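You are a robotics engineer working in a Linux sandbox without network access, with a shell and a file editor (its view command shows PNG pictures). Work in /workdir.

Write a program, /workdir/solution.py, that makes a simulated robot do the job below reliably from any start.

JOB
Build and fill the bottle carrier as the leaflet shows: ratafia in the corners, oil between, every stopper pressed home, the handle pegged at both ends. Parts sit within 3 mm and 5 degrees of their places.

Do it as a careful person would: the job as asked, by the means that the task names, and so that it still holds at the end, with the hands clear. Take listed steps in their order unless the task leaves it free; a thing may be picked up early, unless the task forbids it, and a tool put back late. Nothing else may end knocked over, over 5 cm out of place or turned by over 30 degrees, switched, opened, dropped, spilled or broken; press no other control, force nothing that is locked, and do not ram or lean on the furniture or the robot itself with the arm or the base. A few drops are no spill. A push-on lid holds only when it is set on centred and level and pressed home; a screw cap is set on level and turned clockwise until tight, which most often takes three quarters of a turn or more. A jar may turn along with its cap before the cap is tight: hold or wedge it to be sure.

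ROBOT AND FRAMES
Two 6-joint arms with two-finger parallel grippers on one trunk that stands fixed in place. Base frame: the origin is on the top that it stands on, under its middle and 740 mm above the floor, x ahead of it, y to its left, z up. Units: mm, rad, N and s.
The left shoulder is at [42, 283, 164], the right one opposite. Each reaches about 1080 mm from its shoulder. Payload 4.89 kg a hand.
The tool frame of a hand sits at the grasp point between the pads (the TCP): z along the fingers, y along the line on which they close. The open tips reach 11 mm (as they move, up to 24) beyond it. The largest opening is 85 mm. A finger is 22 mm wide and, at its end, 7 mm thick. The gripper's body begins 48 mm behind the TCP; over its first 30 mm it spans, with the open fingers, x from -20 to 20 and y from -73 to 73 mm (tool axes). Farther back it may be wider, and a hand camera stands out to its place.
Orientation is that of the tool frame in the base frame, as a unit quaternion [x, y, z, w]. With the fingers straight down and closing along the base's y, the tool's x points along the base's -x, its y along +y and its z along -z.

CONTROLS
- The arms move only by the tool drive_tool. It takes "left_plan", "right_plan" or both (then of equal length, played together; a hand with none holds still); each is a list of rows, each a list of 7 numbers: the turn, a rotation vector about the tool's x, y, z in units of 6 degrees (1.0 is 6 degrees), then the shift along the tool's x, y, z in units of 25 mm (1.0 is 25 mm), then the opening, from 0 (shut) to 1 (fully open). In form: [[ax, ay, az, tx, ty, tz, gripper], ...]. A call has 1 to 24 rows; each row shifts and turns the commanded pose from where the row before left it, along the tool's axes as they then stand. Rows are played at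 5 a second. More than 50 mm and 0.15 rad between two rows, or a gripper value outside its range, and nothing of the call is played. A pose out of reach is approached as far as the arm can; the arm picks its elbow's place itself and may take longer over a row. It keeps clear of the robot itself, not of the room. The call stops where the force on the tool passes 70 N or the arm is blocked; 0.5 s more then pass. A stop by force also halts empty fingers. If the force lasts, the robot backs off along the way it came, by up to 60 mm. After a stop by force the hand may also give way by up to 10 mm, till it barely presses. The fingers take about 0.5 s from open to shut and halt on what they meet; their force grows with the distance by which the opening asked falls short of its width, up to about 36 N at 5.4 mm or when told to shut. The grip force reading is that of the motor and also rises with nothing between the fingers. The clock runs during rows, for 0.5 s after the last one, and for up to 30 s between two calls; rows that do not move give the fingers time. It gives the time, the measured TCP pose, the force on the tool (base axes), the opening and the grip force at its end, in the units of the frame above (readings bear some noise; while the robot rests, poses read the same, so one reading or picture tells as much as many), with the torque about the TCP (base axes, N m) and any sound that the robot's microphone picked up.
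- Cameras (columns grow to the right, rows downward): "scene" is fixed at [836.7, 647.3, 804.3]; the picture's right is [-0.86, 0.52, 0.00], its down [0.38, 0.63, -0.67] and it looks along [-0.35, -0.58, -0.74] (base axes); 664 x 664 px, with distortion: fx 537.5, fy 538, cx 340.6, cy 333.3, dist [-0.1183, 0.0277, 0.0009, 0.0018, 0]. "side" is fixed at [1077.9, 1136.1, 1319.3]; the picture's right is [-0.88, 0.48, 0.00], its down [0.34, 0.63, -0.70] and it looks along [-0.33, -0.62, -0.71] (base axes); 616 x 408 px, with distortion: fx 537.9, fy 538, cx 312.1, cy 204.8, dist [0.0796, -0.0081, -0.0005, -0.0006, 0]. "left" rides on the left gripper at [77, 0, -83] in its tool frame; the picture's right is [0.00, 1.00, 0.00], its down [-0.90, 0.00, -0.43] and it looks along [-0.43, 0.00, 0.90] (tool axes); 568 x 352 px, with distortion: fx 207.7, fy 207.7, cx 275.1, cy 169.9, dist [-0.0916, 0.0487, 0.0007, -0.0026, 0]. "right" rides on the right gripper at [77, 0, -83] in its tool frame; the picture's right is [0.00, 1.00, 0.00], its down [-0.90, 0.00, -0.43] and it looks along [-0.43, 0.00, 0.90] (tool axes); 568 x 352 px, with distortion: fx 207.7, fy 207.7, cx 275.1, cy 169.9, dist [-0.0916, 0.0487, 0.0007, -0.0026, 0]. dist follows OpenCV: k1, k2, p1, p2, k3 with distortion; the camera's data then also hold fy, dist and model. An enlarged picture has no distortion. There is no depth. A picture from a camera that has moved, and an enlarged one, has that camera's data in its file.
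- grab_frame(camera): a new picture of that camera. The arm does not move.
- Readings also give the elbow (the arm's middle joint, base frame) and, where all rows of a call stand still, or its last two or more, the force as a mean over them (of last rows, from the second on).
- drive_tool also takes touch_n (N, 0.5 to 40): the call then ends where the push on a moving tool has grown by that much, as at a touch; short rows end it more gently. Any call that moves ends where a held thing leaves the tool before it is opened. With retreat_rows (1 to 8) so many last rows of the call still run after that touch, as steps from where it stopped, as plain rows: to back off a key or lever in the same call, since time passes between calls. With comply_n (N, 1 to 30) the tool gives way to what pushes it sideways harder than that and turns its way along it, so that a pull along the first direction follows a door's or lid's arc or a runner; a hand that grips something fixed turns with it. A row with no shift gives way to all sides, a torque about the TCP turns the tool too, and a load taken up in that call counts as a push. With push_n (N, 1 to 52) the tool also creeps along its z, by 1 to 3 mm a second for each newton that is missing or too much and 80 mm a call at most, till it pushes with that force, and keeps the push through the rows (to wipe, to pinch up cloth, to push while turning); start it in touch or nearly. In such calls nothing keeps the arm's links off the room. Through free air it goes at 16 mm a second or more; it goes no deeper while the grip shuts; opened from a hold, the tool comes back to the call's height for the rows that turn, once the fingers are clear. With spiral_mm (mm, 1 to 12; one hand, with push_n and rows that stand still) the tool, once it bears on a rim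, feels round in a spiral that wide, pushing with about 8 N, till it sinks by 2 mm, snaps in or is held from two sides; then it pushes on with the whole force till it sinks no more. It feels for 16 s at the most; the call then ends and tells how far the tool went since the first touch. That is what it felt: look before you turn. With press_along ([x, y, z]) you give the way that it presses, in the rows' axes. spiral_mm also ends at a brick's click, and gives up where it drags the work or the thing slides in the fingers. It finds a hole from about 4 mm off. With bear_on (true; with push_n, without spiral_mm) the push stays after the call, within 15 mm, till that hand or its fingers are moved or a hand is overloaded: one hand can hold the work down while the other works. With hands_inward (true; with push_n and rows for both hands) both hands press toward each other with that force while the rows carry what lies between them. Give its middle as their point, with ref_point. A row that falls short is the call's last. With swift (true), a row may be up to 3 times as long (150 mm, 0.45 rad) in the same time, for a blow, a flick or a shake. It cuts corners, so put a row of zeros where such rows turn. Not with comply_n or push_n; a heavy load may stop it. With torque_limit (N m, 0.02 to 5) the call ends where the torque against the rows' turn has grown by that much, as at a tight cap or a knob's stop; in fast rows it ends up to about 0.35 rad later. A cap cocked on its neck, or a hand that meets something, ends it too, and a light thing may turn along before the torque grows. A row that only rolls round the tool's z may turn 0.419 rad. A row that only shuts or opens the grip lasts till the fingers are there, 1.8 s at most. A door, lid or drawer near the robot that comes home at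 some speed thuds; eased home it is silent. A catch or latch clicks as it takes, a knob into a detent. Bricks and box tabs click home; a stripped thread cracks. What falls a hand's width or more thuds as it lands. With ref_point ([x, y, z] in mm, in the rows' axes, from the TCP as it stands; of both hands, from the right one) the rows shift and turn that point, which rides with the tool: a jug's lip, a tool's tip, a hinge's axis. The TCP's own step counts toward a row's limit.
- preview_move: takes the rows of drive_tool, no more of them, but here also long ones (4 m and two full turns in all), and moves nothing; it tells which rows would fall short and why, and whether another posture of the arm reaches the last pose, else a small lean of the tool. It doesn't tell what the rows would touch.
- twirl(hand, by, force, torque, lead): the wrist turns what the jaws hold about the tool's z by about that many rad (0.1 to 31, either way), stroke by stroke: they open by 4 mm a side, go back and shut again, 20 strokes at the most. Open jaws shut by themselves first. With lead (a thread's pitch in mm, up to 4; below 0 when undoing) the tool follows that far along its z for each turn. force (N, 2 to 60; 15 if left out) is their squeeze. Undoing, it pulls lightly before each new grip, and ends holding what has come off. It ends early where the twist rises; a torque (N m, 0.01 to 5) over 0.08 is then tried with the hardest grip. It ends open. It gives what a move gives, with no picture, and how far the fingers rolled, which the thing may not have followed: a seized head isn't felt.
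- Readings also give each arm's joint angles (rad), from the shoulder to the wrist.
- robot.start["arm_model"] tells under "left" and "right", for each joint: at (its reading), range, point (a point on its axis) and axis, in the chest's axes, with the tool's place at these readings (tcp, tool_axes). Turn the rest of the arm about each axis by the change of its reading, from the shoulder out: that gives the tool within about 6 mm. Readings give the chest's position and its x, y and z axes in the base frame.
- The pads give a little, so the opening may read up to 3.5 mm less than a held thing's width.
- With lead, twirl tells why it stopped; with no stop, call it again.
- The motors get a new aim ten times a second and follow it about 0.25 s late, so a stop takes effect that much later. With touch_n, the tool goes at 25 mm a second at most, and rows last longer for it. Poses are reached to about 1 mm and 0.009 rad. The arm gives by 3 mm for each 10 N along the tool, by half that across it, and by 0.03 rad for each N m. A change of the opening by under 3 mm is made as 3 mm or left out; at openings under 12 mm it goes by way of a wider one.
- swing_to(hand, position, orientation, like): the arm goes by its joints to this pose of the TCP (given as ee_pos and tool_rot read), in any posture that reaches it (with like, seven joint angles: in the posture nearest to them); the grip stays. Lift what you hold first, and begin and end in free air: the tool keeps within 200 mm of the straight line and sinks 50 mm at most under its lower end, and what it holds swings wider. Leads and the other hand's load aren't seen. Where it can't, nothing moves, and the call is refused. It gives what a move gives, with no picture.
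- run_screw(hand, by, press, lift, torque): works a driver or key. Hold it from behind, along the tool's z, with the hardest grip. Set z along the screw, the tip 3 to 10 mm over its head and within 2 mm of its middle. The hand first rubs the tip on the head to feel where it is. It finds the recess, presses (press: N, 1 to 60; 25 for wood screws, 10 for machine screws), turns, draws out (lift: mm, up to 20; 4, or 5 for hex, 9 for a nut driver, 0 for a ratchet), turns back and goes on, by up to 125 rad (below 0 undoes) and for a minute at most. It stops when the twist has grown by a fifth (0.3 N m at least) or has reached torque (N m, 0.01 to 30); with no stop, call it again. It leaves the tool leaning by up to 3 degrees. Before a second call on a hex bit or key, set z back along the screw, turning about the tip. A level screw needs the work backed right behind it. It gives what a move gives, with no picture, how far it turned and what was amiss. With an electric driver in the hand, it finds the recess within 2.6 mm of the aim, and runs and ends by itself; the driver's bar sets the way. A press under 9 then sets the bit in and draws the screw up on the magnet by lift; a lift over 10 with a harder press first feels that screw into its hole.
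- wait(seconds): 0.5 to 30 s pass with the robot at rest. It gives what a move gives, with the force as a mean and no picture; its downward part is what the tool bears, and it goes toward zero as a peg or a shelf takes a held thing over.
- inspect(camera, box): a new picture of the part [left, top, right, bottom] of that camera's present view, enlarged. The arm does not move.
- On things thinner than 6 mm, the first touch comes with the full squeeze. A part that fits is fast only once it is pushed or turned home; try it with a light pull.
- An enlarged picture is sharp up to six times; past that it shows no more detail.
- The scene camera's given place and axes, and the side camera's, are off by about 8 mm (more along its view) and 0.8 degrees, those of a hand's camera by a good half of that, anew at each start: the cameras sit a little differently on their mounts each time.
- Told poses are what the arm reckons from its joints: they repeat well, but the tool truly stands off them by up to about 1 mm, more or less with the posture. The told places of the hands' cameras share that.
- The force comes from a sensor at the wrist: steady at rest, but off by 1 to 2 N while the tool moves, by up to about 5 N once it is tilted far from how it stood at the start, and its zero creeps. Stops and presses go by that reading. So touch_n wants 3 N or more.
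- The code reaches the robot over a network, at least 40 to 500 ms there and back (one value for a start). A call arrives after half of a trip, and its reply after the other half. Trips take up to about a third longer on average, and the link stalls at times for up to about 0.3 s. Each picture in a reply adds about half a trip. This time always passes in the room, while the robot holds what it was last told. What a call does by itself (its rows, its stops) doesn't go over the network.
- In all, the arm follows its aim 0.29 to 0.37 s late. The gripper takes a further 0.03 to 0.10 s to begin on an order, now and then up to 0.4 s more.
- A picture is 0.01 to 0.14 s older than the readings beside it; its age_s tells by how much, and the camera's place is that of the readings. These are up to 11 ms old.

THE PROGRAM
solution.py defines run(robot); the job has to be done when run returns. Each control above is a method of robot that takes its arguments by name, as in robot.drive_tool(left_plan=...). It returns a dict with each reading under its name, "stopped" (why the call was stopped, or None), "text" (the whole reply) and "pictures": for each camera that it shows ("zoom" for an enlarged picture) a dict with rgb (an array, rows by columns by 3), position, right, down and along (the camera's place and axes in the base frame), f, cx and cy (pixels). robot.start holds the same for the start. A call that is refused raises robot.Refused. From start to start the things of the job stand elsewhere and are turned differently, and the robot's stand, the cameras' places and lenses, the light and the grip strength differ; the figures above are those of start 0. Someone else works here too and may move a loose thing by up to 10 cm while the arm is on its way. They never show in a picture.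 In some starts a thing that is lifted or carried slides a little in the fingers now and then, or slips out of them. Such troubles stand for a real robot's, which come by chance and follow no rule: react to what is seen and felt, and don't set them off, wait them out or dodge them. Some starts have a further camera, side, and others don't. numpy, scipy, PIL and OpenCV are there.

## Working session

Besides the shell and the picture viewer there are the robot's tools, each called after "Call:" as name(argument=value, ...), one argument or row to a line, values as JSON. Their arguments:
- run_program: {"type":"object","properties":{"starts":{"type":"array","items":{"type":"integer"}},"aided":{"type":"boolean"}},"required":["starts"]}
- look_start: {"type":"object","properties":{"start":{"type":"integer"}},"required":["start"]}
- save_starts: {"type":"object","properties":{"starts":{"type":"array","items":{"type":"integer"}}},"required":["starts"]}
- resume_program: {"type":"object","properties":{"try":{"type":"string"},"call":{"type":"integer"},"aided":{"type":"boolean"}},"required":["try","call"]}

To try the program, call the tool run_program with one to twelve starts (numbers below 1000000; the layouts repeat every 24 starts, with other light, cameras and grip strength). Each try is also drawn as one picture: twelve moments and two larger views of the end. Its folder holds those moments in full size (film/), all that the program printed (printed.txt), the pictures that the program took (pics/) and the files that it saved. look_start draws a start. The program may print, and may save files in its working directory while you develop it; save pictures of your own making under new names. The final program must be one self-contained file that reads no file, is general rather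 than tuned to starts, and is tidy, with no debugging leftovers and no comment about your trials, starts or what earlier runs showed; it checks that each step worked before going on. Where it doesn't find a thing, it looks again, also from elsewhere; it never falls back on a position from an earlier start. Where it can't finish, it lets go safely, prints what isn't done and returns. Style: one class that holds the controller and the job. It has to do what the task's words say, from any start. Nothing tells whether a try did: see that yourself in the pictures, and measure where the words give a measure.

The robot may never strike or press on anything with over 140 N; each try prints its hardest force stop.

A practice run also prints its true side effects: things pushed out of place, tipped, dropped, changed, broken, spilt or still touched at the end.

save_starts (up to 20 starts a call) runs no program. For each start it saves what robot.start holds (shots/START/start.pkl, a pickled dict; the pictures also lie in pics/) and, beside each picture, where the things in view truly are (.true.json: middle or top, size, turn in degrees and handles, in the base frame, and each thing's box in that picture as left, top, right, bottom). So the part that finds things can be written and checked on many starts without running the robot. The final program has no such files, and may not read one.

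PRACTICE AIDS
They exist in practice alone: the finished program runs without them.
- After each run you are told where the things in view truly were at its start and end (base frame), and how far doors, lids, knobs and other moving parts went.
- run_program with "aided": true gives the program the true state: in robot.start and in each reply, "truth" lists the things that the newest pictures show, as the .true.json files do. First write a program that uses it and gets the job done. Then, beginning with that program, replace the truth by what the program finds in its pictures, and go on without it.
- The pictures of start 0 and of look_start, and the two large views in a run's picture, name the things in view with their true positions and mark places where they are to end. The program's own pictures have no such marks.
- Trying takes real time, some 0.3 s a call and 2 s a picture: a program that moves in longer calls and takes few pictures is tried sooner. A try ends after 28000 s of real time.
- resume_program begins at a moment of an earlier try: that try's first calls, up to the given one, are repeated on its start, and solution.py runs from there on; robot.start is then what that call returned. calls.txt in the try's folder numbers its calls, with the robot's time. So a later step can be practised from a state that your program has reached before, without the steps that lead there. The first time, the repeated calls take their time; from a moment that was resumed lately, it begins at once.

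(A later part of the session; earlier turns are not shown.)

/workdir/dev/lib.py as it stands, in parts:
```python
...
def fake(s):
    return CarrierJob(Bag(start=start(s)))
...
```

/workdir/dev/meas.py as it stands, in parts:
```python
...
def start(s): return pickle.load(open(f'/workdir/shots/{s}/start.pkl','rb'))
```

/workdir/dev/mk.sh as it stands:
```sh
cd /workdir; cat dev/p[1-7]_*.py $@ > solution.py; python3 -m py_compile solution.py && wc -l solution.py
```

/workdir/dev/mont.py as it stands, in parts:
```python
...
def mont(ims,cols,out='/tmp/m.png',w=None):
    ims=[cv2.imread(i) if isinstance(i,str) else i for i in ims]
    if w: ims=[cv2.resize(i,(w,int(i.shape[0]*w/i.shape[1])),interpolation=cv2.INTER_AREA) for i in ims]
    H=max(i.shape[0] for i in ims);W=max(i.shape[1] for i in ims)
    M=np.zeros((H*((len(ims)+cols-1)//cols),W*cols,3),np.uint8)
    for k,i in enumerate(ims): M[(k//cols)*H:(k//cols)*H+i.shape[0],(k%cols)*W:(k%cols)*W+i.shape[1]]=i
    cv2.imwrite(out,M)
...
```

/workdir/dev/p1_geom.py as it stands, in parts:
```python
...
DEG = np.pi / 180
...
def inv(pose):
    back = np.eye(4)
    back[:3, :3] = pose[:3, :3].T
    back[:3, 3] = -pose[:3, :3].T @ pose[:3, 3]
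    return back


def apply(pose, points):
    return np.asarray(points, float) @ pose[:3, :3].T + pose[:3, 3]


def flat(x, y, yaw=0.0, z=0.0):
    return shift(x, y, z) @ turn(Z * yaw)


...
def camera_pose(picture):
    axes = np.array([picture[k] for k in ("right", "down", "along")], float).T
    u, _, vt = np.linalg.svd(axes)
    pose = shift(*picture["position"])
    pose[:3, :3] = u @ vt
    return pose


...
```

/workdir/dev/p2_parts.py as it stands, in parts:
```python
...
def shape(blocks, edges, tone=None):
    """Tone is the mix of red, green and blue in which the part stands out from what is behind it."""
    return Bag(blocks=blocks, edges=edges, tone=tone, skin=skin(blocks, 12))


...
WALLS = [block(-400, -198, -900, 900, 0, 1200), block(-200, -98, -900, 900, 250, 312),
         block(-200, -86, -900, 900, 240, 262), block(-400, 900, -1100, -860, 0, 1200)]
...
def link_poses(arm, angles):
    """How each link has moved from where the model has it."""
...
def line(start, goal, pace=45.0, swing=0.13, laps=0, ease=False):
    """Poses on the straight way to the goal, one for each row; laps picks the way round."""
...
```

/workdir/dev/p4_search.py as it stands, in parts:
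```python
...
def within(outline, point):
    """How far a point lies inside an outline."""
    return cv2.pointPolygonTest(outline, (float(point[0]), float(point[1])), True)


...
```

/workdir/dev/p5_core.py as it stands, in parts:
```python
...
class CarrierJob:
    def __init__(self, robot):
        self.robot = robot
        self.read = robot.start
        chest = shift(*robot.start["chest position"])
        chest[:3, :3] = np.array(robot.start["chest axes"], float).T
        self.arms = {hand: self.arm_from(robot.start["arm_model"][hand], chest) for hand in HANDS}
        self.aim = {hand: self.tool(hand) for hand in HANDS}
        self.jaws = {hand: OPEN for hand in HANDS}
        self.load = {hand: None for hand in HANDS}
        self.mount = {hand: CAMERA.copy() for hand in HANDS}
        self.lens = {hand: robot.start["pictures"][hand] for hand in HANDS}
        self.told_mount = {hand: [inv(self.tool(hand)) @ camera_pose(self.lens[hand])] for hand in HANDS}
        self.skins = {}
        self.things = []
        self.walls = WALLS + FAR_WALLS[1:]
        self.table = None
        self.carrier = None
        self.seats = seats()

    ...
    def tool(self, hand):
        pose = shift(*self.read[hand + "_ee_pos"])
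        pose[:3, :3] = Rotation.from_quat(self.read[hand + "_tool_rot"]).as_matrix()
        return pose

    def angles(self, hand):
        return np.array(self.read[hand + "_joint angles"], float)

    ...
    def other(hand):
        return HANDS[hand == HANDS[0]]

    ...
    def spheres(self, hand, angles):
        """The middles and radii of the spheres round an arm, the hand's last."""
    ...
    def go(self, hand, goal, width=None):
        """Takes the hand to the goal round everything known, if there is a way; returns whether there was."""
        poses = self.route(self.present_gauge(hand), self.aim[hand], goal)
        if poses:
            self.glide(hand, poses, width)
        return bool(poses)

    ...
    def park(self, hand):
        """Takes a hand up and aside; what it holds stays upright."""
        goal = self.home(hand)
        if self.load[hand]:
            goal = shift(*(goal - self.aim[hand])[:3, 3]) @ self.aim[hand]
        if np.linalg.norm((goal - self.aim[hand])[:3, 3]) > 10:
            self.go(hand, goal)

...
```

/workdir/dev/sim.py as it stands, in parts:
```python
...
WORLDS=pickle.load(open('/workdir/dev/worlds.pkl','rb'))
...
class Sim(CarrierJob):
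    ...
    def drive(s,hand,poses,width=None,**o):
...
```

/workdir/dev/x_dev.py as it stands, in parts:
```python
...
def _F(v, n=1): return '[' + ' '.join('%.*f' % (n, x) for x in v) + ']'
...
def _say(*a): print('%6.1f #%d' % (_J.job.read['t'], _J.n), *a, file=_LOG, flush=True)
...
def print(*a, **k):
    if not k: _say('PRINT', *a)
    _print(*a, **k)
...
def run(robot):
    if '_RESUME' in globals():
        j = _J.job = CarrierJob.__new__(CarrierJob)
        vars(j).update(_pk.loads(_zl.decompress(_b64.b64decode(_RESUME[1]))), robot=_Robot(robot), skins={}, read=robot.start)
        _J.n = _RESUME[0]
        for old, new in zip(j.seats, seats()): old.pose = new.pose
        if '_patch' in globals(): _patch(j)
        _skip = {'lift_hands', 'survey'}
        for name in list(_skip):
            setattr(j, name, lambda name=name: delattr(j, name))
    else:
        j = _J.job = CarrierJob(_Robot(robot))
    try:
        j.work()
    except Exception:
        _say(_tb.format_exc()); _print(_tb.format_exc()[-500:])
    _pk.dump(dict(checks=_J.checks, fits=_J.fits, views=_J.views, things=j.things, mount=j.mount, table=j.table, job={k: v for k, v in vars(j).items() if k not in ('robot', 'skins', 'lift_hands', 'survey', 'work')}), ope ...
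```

```bash
cd /workdir; grep -H -i "blocked" runs/*/log.txt runs/*/printed.txt 2>/dev/null | cut -c1-260 | head -20; grep -c . runs/027_start20/calls.txt; sed -n '160,166p' runs/027_start20/calls.txt | cut -c1-200; ls runs/027_start20/film
```

```text
runs/013_start3/log.txt: 974.6 #429   drive right {} w None -> 38.1 (345.3 -57.1 219.8|179.8 t20.7) F [-3.9 2.2 -0.2] stopped in row 17 (right hand): the arm was blocked (upper arm on something outside); the  
runs/013_start3/log.txt:<run_path>.Trouble: the right hand did not get where it was sent: stopped in row 17 (right hand): the arm was blocked (upper arm on something outside); the commanded pose is now the measured one
runs/024_start0/log.txt: 551.9 #275   drive right {} w None -> 4.7 (405.5 62.3 240.9|168.9 t23.7) F [-1.0 -0.3 -0.3] stopped in row 10 (right hand): the arm was blocked (upper arm on something outside); the commanded pose is now the measured one 
runs/024_start0/log.txt: 551.9 #275 PRINT Trouble: the right hand did not get where it was sent: stopped in row 10 (right hand): the arm was blocked (upper arm on something outside); the commanded pose is now the measured one
runs/024_start0/log.txt: 553.4 #276   drive right {} w None -> 4.7 (407.4 60.9 261.8|168.7 t23.6) F [-0.8 0.3 0.2] stopped in row 5 (right hand): the arm was blocked (upper arm on something outside); the commanded pose is now the measured one 
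runs/024_start0/log.txt:<run_path>.Trouble: the right hand did not get where it was sent: stopped in row 5 (right hand): the arm was blocked (upper arm on something outside); the commanded pose is now the measured one
runs/027_start20/log.txt: 113.8 #46   drive right {} w None -> 85.3 (340.6 -290.3 278.6|-179.7 t0.5) F [-0.1 0.0 0.1] stopped in row 2 (right hand): the arm was blocked (forearm on something outside); the commanded pose is now the measured one 
runs/027_start20/log.txt: 113.8 #46 wall [0.0 0.0 0.0] room -14.9 wall 34 stopped in row 2 (right hand): the arm was blocked (forearm on something outside); the commanded pose is now the measured one
runs/027_start20/log.txt: 113.8 #46 PRINT wall [341 -290 279] q [-0.02 -0.52] err [0.0 0.0 0.0] -15 wall 34; 10 ledge 20; stopped in row 2 (right hand): the arm was blocked (forearm on something outside); the commanded pose is now the measured one 
runs/007_start0/printed.txt:right 180 130 the right hand did not get where it was sent: stopped in row 4 (right hand): the arm was blocked (forearm on something outside); the commanded pose is now the measured one
runs/007_start0/printed.txt:left 180 130 the left hand did not get where it was sent: stopped in row 4 (left hand): the arm was blocked; the commanded pose is now the measured one
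runs/013_start3/printed.txt:<run_path>.Trouble: the right hand did not get where it was sent: stopped in row 17 (right hand): the arm was blocked (upper arm on something outside); the commanded pose is now the measured one
runs/024_start0/printed.txt:Trouble: the right hand did not get where it was sent: stopped in row 10 (right hand): the arm was blocked (upper arm on something outside); the commanded pose is now the measured one
runs/024_start0/printed.txt:<run_path>.Trouble: the right hand did not get where it was sent: stopped in row 5 (right hand): the arm was blocked (upper arm on something outside); the commanded pose is now the measured one
runs/027_start20/printed.txt:wall [341 -290 279] q [-0.02 -0.52] err [0.0 0.0 0.0] -15 wall 34; 10 ledge 20; stopped in row 2 (right hand): the arm was blocked (forearm on something outside); the commanded pose is now the measured one 
181
160 282.6 s drive_tool
161 284.0 s drive_tool
162 285.3 s drive_tool
163 289.7 s drive_tool
164 292.6 s drive_tool
165 295.6 s drive_tool
166 297.8 s drive_tool
00_0s.png
01_19s.png
02_42s.png
03_63s.png
04_101s.png
05_122s.png
06_148s.png
07_174s.png
08_206s.png
09_243s.png
10_285s.png
11_325s.png
```

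View /workdir/runs/027_start20/film.png

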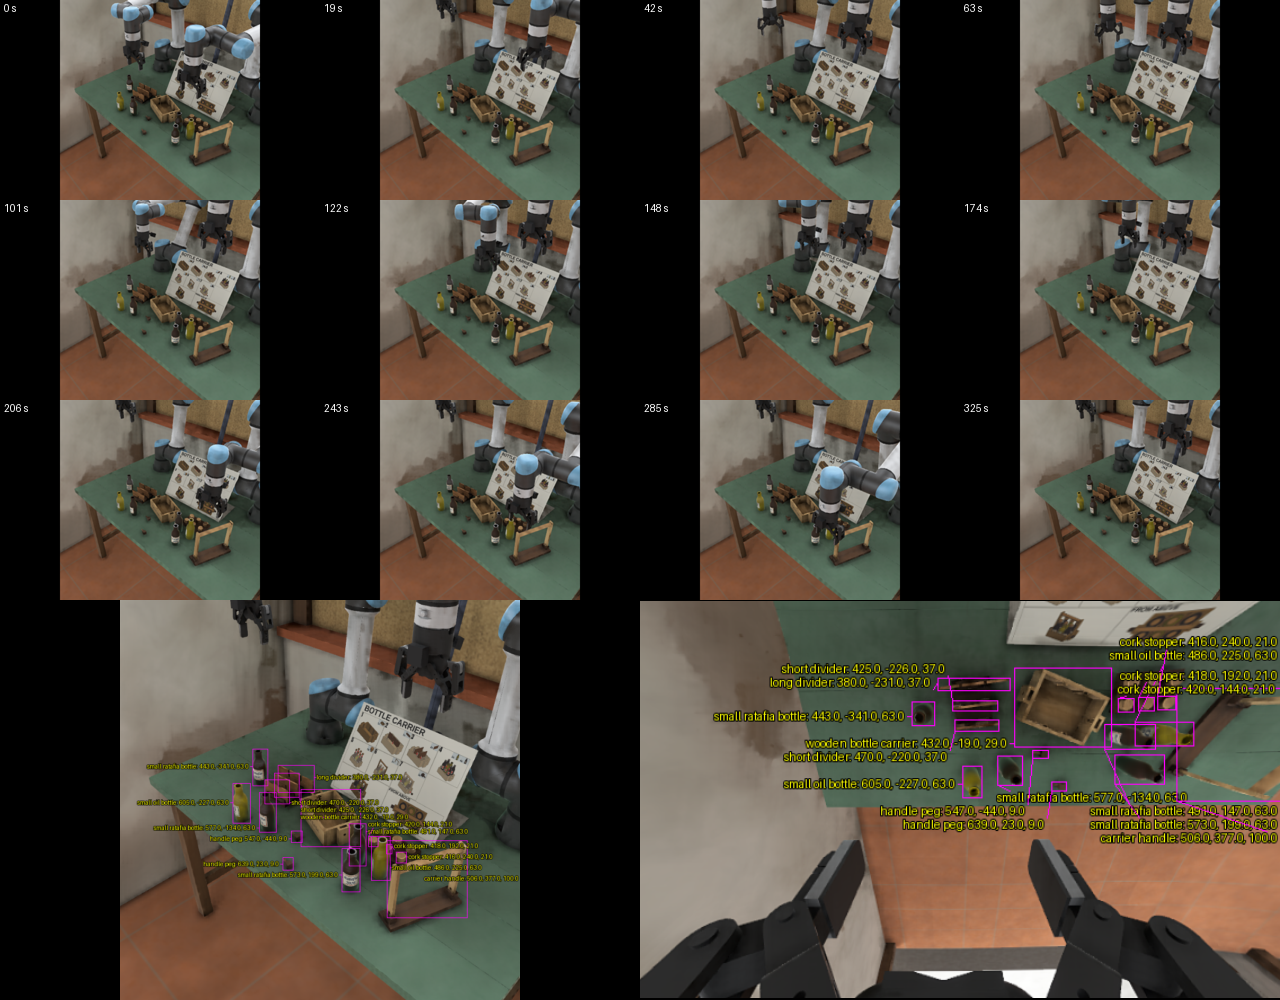

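```bash
cd /workdir; cat > /tmp/a.py <<'E'
exec(open('/workdir/dev/sim.py').read())
ims=[]
for n in (0,3,20,7,17,1):
    p=start(n)['pictures']['scene']; cp=camera_pose(p); K=np.array([[p['f'],0,p['cx']],[0,p.get('fy',p['f']),p['cy']],[0,0,1]])
    def pr(P):
        L=apply(inv(cp),P); return cv2.projectPoints(L,np.zeros(3),np.zeros(3),K,np.array(p['dist'],float))[0][:,0]
    z=1.5; im=cv2.resize((255*(p['rgb'][:,:,::-1]/255.)**.7).astype('u1'),None,fx=z,fy=z,interpolation=cv2.INTER_CUBIC)
    ys=np.arange(-800,500,40)
    for x,h,c in ((-104,250,(0,255,0)),(-104,312,(0,255,255)),(-220,312,(255,0,255)),(-100,0,(255,255,0))):
        for q in pr(np.c_[np.full(len(ys),x),ys,np.full(len(ys),h)]): cv2.circle(im,tuple(np.round(q*z).astype(int).tolist()),1,c,-1)
    im=im[:400,380:].copy(); cv2.putText(im,str(n),(5,20),0,.7,(0,255,255),2); ims.append(im)
mont(ims,2)
j=fake(0)
for q in ([.74,-.14],[.87,.19],[.52,-.35],[.2,-.41]):
    a=j.arms['right'].at.copy(); a[:2]=q; m,r=j.spheres('right',a); L=j.arms['right'].links
    print(q,np.round(m[:-6][L==0][-1]),[tuple(np.round(x).astype(int).tolist()) for x in m[:-6][L==1][[0,3,5,7,-1]]])
E
python3 /tmp/a.py
```

```text
[0.74, -0.14] [ -46. -303.  164.] [(-33, -318, 164), (-42, -326, 248), (-48, -331, 304), (-53, -337, 360), (-77, -358, 585)]
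[0.87, 0.19] [ -61. -318.  164.] [(-45, -331, 164), (-35, -319, 247), (-28, -310, 303), (-21, -302, 359), (6, -270, 581)]
[0.52, -0.35] [ -18. -283.  164.] [(-9, -300, 164), (-34, -315, 244), (-51, -324, 297), (-68, -334, 350), (-135, -373, 563)]
[0.2, -0.41] [  29. -265.  164.] [(33, -285, 164), (-1, -291, 242), (-23, -296, 294), (-45, -300, 346), (-133, -318, 554)]
```

View /tmp/m.png

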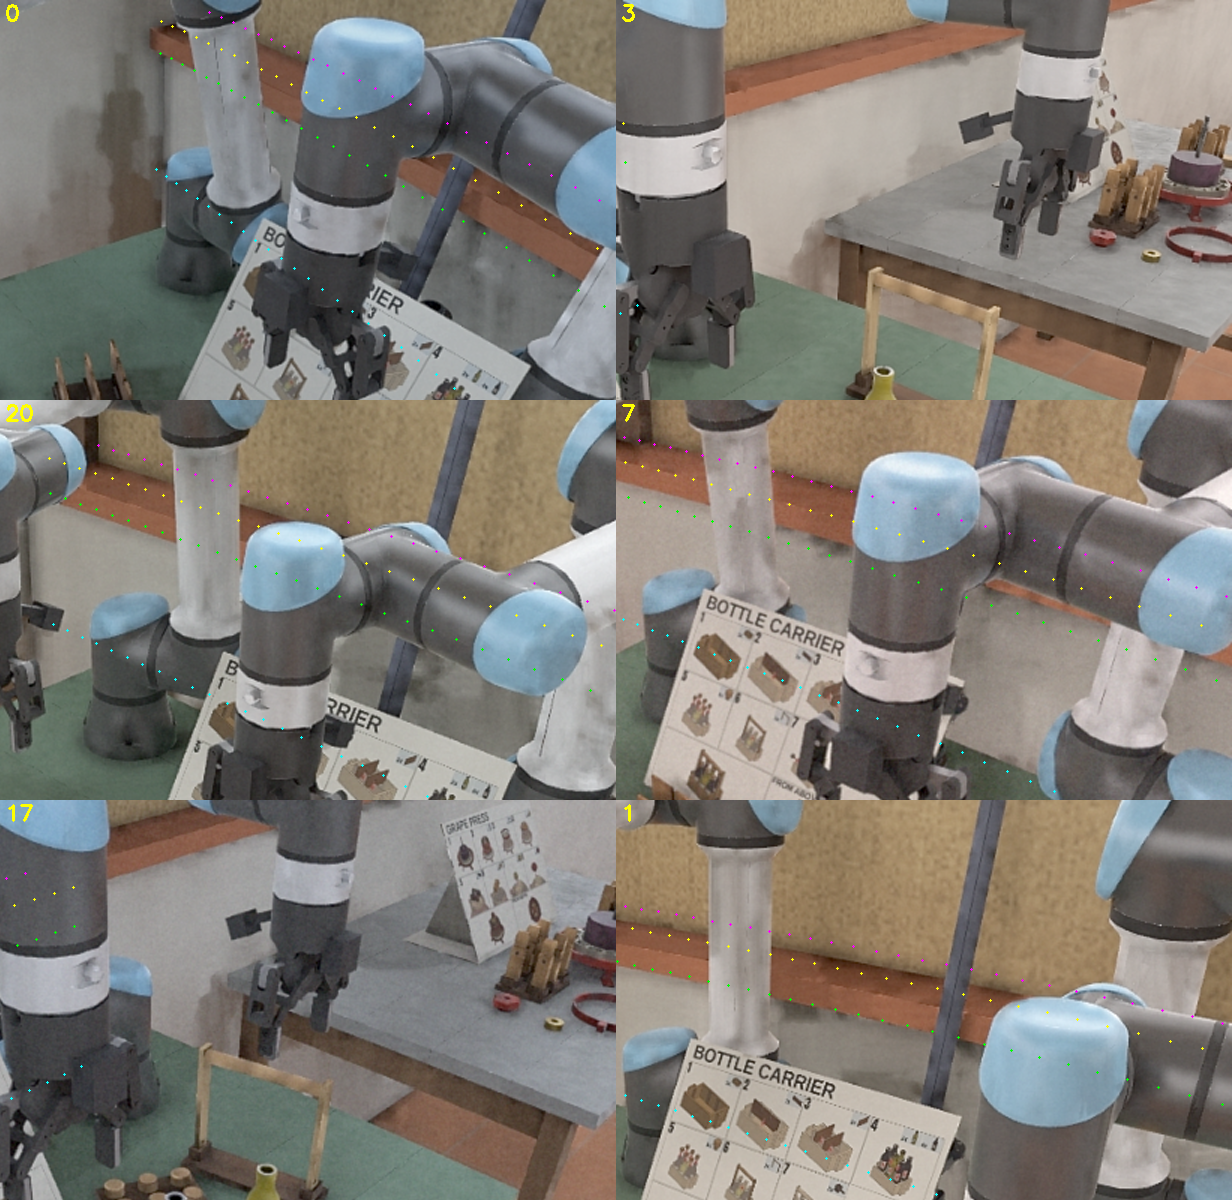

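```bash
cd /workdir; cat > /tmp/a.py <<'E'
exec(open('/workdir/dev/sim.py').read())
for n in range(24):
    t=WORLDS[n]['table'][:,0]
    f=lambda y:max(x for x in range(300,760) if within(WORLDS[n]['table'],(x,y))>=0)
    p=start(n)['pictures']
    print(n,t.min(0),t.max(0),[f(y) for y in (-300,0,300)],'scene',np.round(p['scene']['position']),'side' in p and np.round(p['side']['position']))
E
python3 /tmp/a.py
```

```text
0 [ -60. -594.] [708. 594.] [708, 706, 704] scene [837. 647. 804.] [1078. 1136. 1319.]
1 [ -60. -600.] [708. 594.] [706, 705, 703] scene [1078.  481.  709.] [ 857. -733.  613.]
2 [ -60. -600.] [702. 546.] [702, 702, 702] scene [1093. -684. 1175.] [ 938.  611. 1152.]
3 [ -60. -594.] [702. 594.] [702, 702, 702] scene [1000. -495.  686.] [1375. -989. 1108.]
4 [  18. -600.] [708. 594.] [708, 708, 708] scene [ 854. -603.  820.] [ 739.  176. 1054.]
5 [ -60. -600.] [702. 594.] [702, 702, 702] scene [1198. -699. 1003.] [1005.  948.  834.]
6 [ -60. -600.] [708. 594.] [708, 708, 708] scene [ 920. -418.  881.] [ 193. -700.  611.]
7 [ -60. -600.] [654. 594.] [654, 654, 654] scene [1016.  494.  782.] [1404.  890. 1287.]
8 [ -60. -600.] [708. 594.] [708, 708, 708] scene [996. 625. 730.] [ 698. -716.  639.]
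9 [ -60. -600.] [702. 594.] [702, 702, 702] scene [1038.  532.  769.] [ 916. -634.  768.]
10 [  18. -600.] [708. 594.] [707, 705, 703] scene [1216.  763.  912.] [116. 361. 900.]
11 [ -60. -600.] [708. 594.] [708, 706, 704] scene [-20. 127. 896.] [ 806.  150. 1088.]
12 [  18. -594.] [708. 594.] [708, 708, 706] scene [ 867. -600.  703.] [1089.  614.  703.]
13 [ -60. -594.] [708. 594.] [708, 708, 708] scene [ 939. -296.  966.] [ -18. -164.  910.]
14 [  18. -600.] [708. 594.] [704, 706, 708] scene [1101. -530.  658.] [ 274. -679.  658.]
15 [ -54. -600.] [738. 594.] [738, 738, 738] scene [-140. -438.  901.] [ 738. -196.  858.]
16 [ -60. -594.] [708. 594.] [708, 708, 708] scene [1305.  841.  849.] [ 945. -272.  890.]
17 [ -60. -600.] [654. 594.] [654, 654, 654] scene [ 993. -498.  751.] [1033. 1054. 1386.]
18 [ -60. -600.] [702. 492.] [702, 702, 702] scene [1041.  523.  655.] [1411. 1047. 1043.]
19 [ -60. -600.] [708. 546.] [707, 705, 703] scene [974. 409. 865.] [ 894. -583.  865.]
20 [ -60. -600.] [702. 594.] [702, 702, 702] scene [1220.  772.  920.] [ 929. -639.  639.]
21 [ -60. -600.] [702. 594.] [702, 702, 702] scene [894. 479. 820.] [ 950. -613.  760.]
22 [ -60. -600.] [702. 594.] [702, 702, 702] scene [970. 460. 764.] [1347.  884. 1255.]
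23 [  18. -600.] [708. 594.] [706, 705, 703] scene [ 962. -425.  892.] [101. 229. 892.]
```

```bash
cd /workdir; cat > /tmp/x_probe.py <<'E'

def _work(j):
    j.things = [Bag(kind='leaflet', pose=flat(*{0: (278, 88, 7 * DEG), 1: (297, -60, 7 * DEG)}[int(j.lens['left']['f'] * 0 + (abs(j.read['left_ee_pos'][0] - 410.6) > 1))]), where='fixed')]
    j.walls = WALLS[:1]
    def probe(name, hand, qa, qb, n):
        j.park(j.other(hand))
        arm = j.arms[hand]
        def fk(q):
            a = np.array([q[0], q[1], 0, q[2], q[1] + q[2], np.pi / 2, 0]); return link_poses(arm, a)[-1] @ arm.tool
        A = fk(qa)
        if not j.go(hand, A): return print(name, 'no way')
        j.clear_part = lambda h, p: p
        poses = [fk(np.array(qa) + (np.array(qb) - qa) * t) for t in np.linspace(0, 1, n)[1:]]
        for p in poses:
            q = j.angles(hand); st = j.drive(hand, [p, p])
            _say(name, _F(j.angles(hand)[:2], 3), _F((j.tool(hand) - j.aim[hand])[:3, 3]), st)
            if st: break
        m, r = j.spheres(hand, q); L = arm.links
        print(name, hand, 'last free q', _F(q[:2], 3), 'shoulder', _F(m[:-6][L == 0][-1], 0), 'upper', _F(m[:-6][L == 1][5], 0), 'elbow', _F(m[:-6][L == 3][0], 0), (st or 'END')[:90])
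        j.drive(hand, line(j.aim[hand], A, 15, ease=True)); del j.clear_part
        j.park(hand)
    for hand in ('right', 'left'):
        probe('swing', hand, (0.66, 0.15, 1.35), (1.0, 0.15, 1.35), 45)
        probe('sill', hand, (0.6, -0.1, 1.6), (0.6, -0.4, 1.9), 40)
        probe('back', hand, (0.05, -0.44, 2.0), (0.05, -0.64, 2.2), 30)
CarrierJob.work = _work
E
sed -i "s/if k not in ('robot', 'skins', 'lift_hands', 'survey', 'work')}), open/if k not in ('robot', 'skins', 'lift_hands', 'survey', 'work', 'clear_part')}), open/" dev/x_dev.py; sh dev/mk.sh dev/x_dev.py /tmp/x_probe.py
```

```text
1746 solution.py
```

Call:
run_program(
  starts=[0],
)

```text
start 0: the program ran to its end; ended at 226 s after 168 calls; force stops 0; side effects: none; picture: runs/028_start0/film.png
truly, at the start (base frame, mm): wooden bottle carrier middle [457.0, 30.0, 29.0], turned 80.0 degrees; long divider middle [364.0, -179.0, 37.0], turned 71.0 degrees; short divider middle [448.0, -209.0, 37.0], turned 71.0 degrees; short divider middle [406.0, -194.0, 37.0], turned 71.0 degrees; small ratafia bottle middle [586.0, -118.0, 63.0], turned 41.0 degrees; small oil bottle middle [594.0, -231.0, 63.0], turned 72.0 degrees; small ratafia bottle middle [538.0, -306.0, 63.0], turned 177.0 degrees; small ratafia bottle middle [525.0, 221.0, 63.0], turned 115.0 degrees; small oil bottle middle [497.0, 336.0, 63.0], turned -22.0 degrees; small ratafia bottle middle [600.0, 235.0, 63.0], turned 90.0 degrees; carrier handle middle [412.0, 441.0, 100.0], turned -178.0 degrees; handle peg middle [640.0, 25.0, 9.0], turned -91.0 degrees; handle peg middle [565.0, 114.0, 9.0], turned 103.0 degrees; cork stopper middle [418.0, 221.0, 21.0], turned 94.0 degrees; cork stopper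 middle [415.0, 269.0, 21.0], turned 94.0 degrees; cork stopper middle [412.0, 317.0, 21.0], turned 94.0 degrees
truly, at the end (base frame, mm): wooden bottle carrier middle [457.0, 30.0, 29.0], turned 80.0 degrees; long divider middle [364.0, -179.0, 37.0], turned 71.0 degrees; short divider middle [448.0, -209.0, 37.0], turned 71.0 degrees; short divider middle [406.0, -194.0, 37.0], turned 71.0 degrees; small ratafia bottle middle [586.0, -118.0, 63.0], turned 41.0 degrees; small oil bottle middle [594.0, -231.0, 63.0], turned 72.0 degrees; small ratafia bottle middle [538.0, -306.0, 63.0], turned 177.0 degrees; small ratafia bottle middle [525.0, 221.0, 63.0], turned 115.0 degrees; small oil bottle middle [497.0, 336.0, 63.0], turned -22.0 degrees; small ratafia bottle middle [600.0, 235.0, 63.0], turned 90.0 degrees; carrier handle middle [412.0, 441.0, 100.0], turned -178.0 degrees; handle peg middle [640.0, 25.0, 9.0], turned -91.0 degrees; handle peg middle [565.0, 114.0, 9.0], turned 103.0 degrees; cork stopper middle [418.0, 221.0, 21.0], turned 94.0 degrees; cork stopper middle [415.0, 269.0, 21.0], turned 94.0 degrees; cork stopper middle [412.0, 317.0, 21.0], turned 94.0 degrees
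swing right last free q [0.846 0.147] shoulder [-58 -315 164] upper [-29 -313 304] elbow [-13 -272 584] stopped in row 2 (right hand): the arm was blocked (upper arm on something outside); the c
sill right last free q [0.599 -0.360] shoulder [-29 -289 164] upper [-59 -334 297] elbow [-150 -378 562] stopped in row 2 (right hand): the arm was blocked (upper arm on something outside); the c
back right last free q [0.049 -0.538] shoulder [52 -262 164] upper [-19 -286 286] elbow [-165 -278 529] stopped in row 2 (right hand): the arm was blocked (upper arm on something outside); the c
swing left last free q [0.852 0.147] shoulder [-59 316 164] upper [-30 314 304] elbow [-14 273 584] stopped in row 2 (left hand): the arm was blocked (upper arm on something outside); the co
sill left last free q [0.599 -0.360] shoulder [-29 290 164] upper [-59 334 297] elbow [-150 378 562] stopped in row 2 (left hand): the arm was blocked (upper arm on something outside); the co
back left last free q [0.044 -0.539] shoulder [53 262 164] upper [-19 285 286] elbow [-165 277 529] stopped in row 2 (left hand): the arm was blocked (upper arm on something outside); the co
```

```bash
cd /workdir; python3 - <<'E'
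import cv2,numpy as np
f='runs/027_start20/film/'
ims=[cv2.imread(f+n) for n in ('03_63s.png','09_243s.png','11_325s.png')]
print(ims[0].shape)
h,w=ims[0].shape[:2]
c=[cv2.resize(i[int(.2*h):int(.65*h),int(.5*w):],None,fx=660/(w/2)*.8,fy=660/(w/2)*.8,interpolation=cv2.INTER_CUBIC) for i in ims]
d=cv2.absdiff(c[0],c[2])*3
cv2.imwrite('/tmp/m.png',np.vstack([np.hstack(c[:2]),np.hstack([c[2],d])]))
E
```

```text
(400, 640, 3)
```

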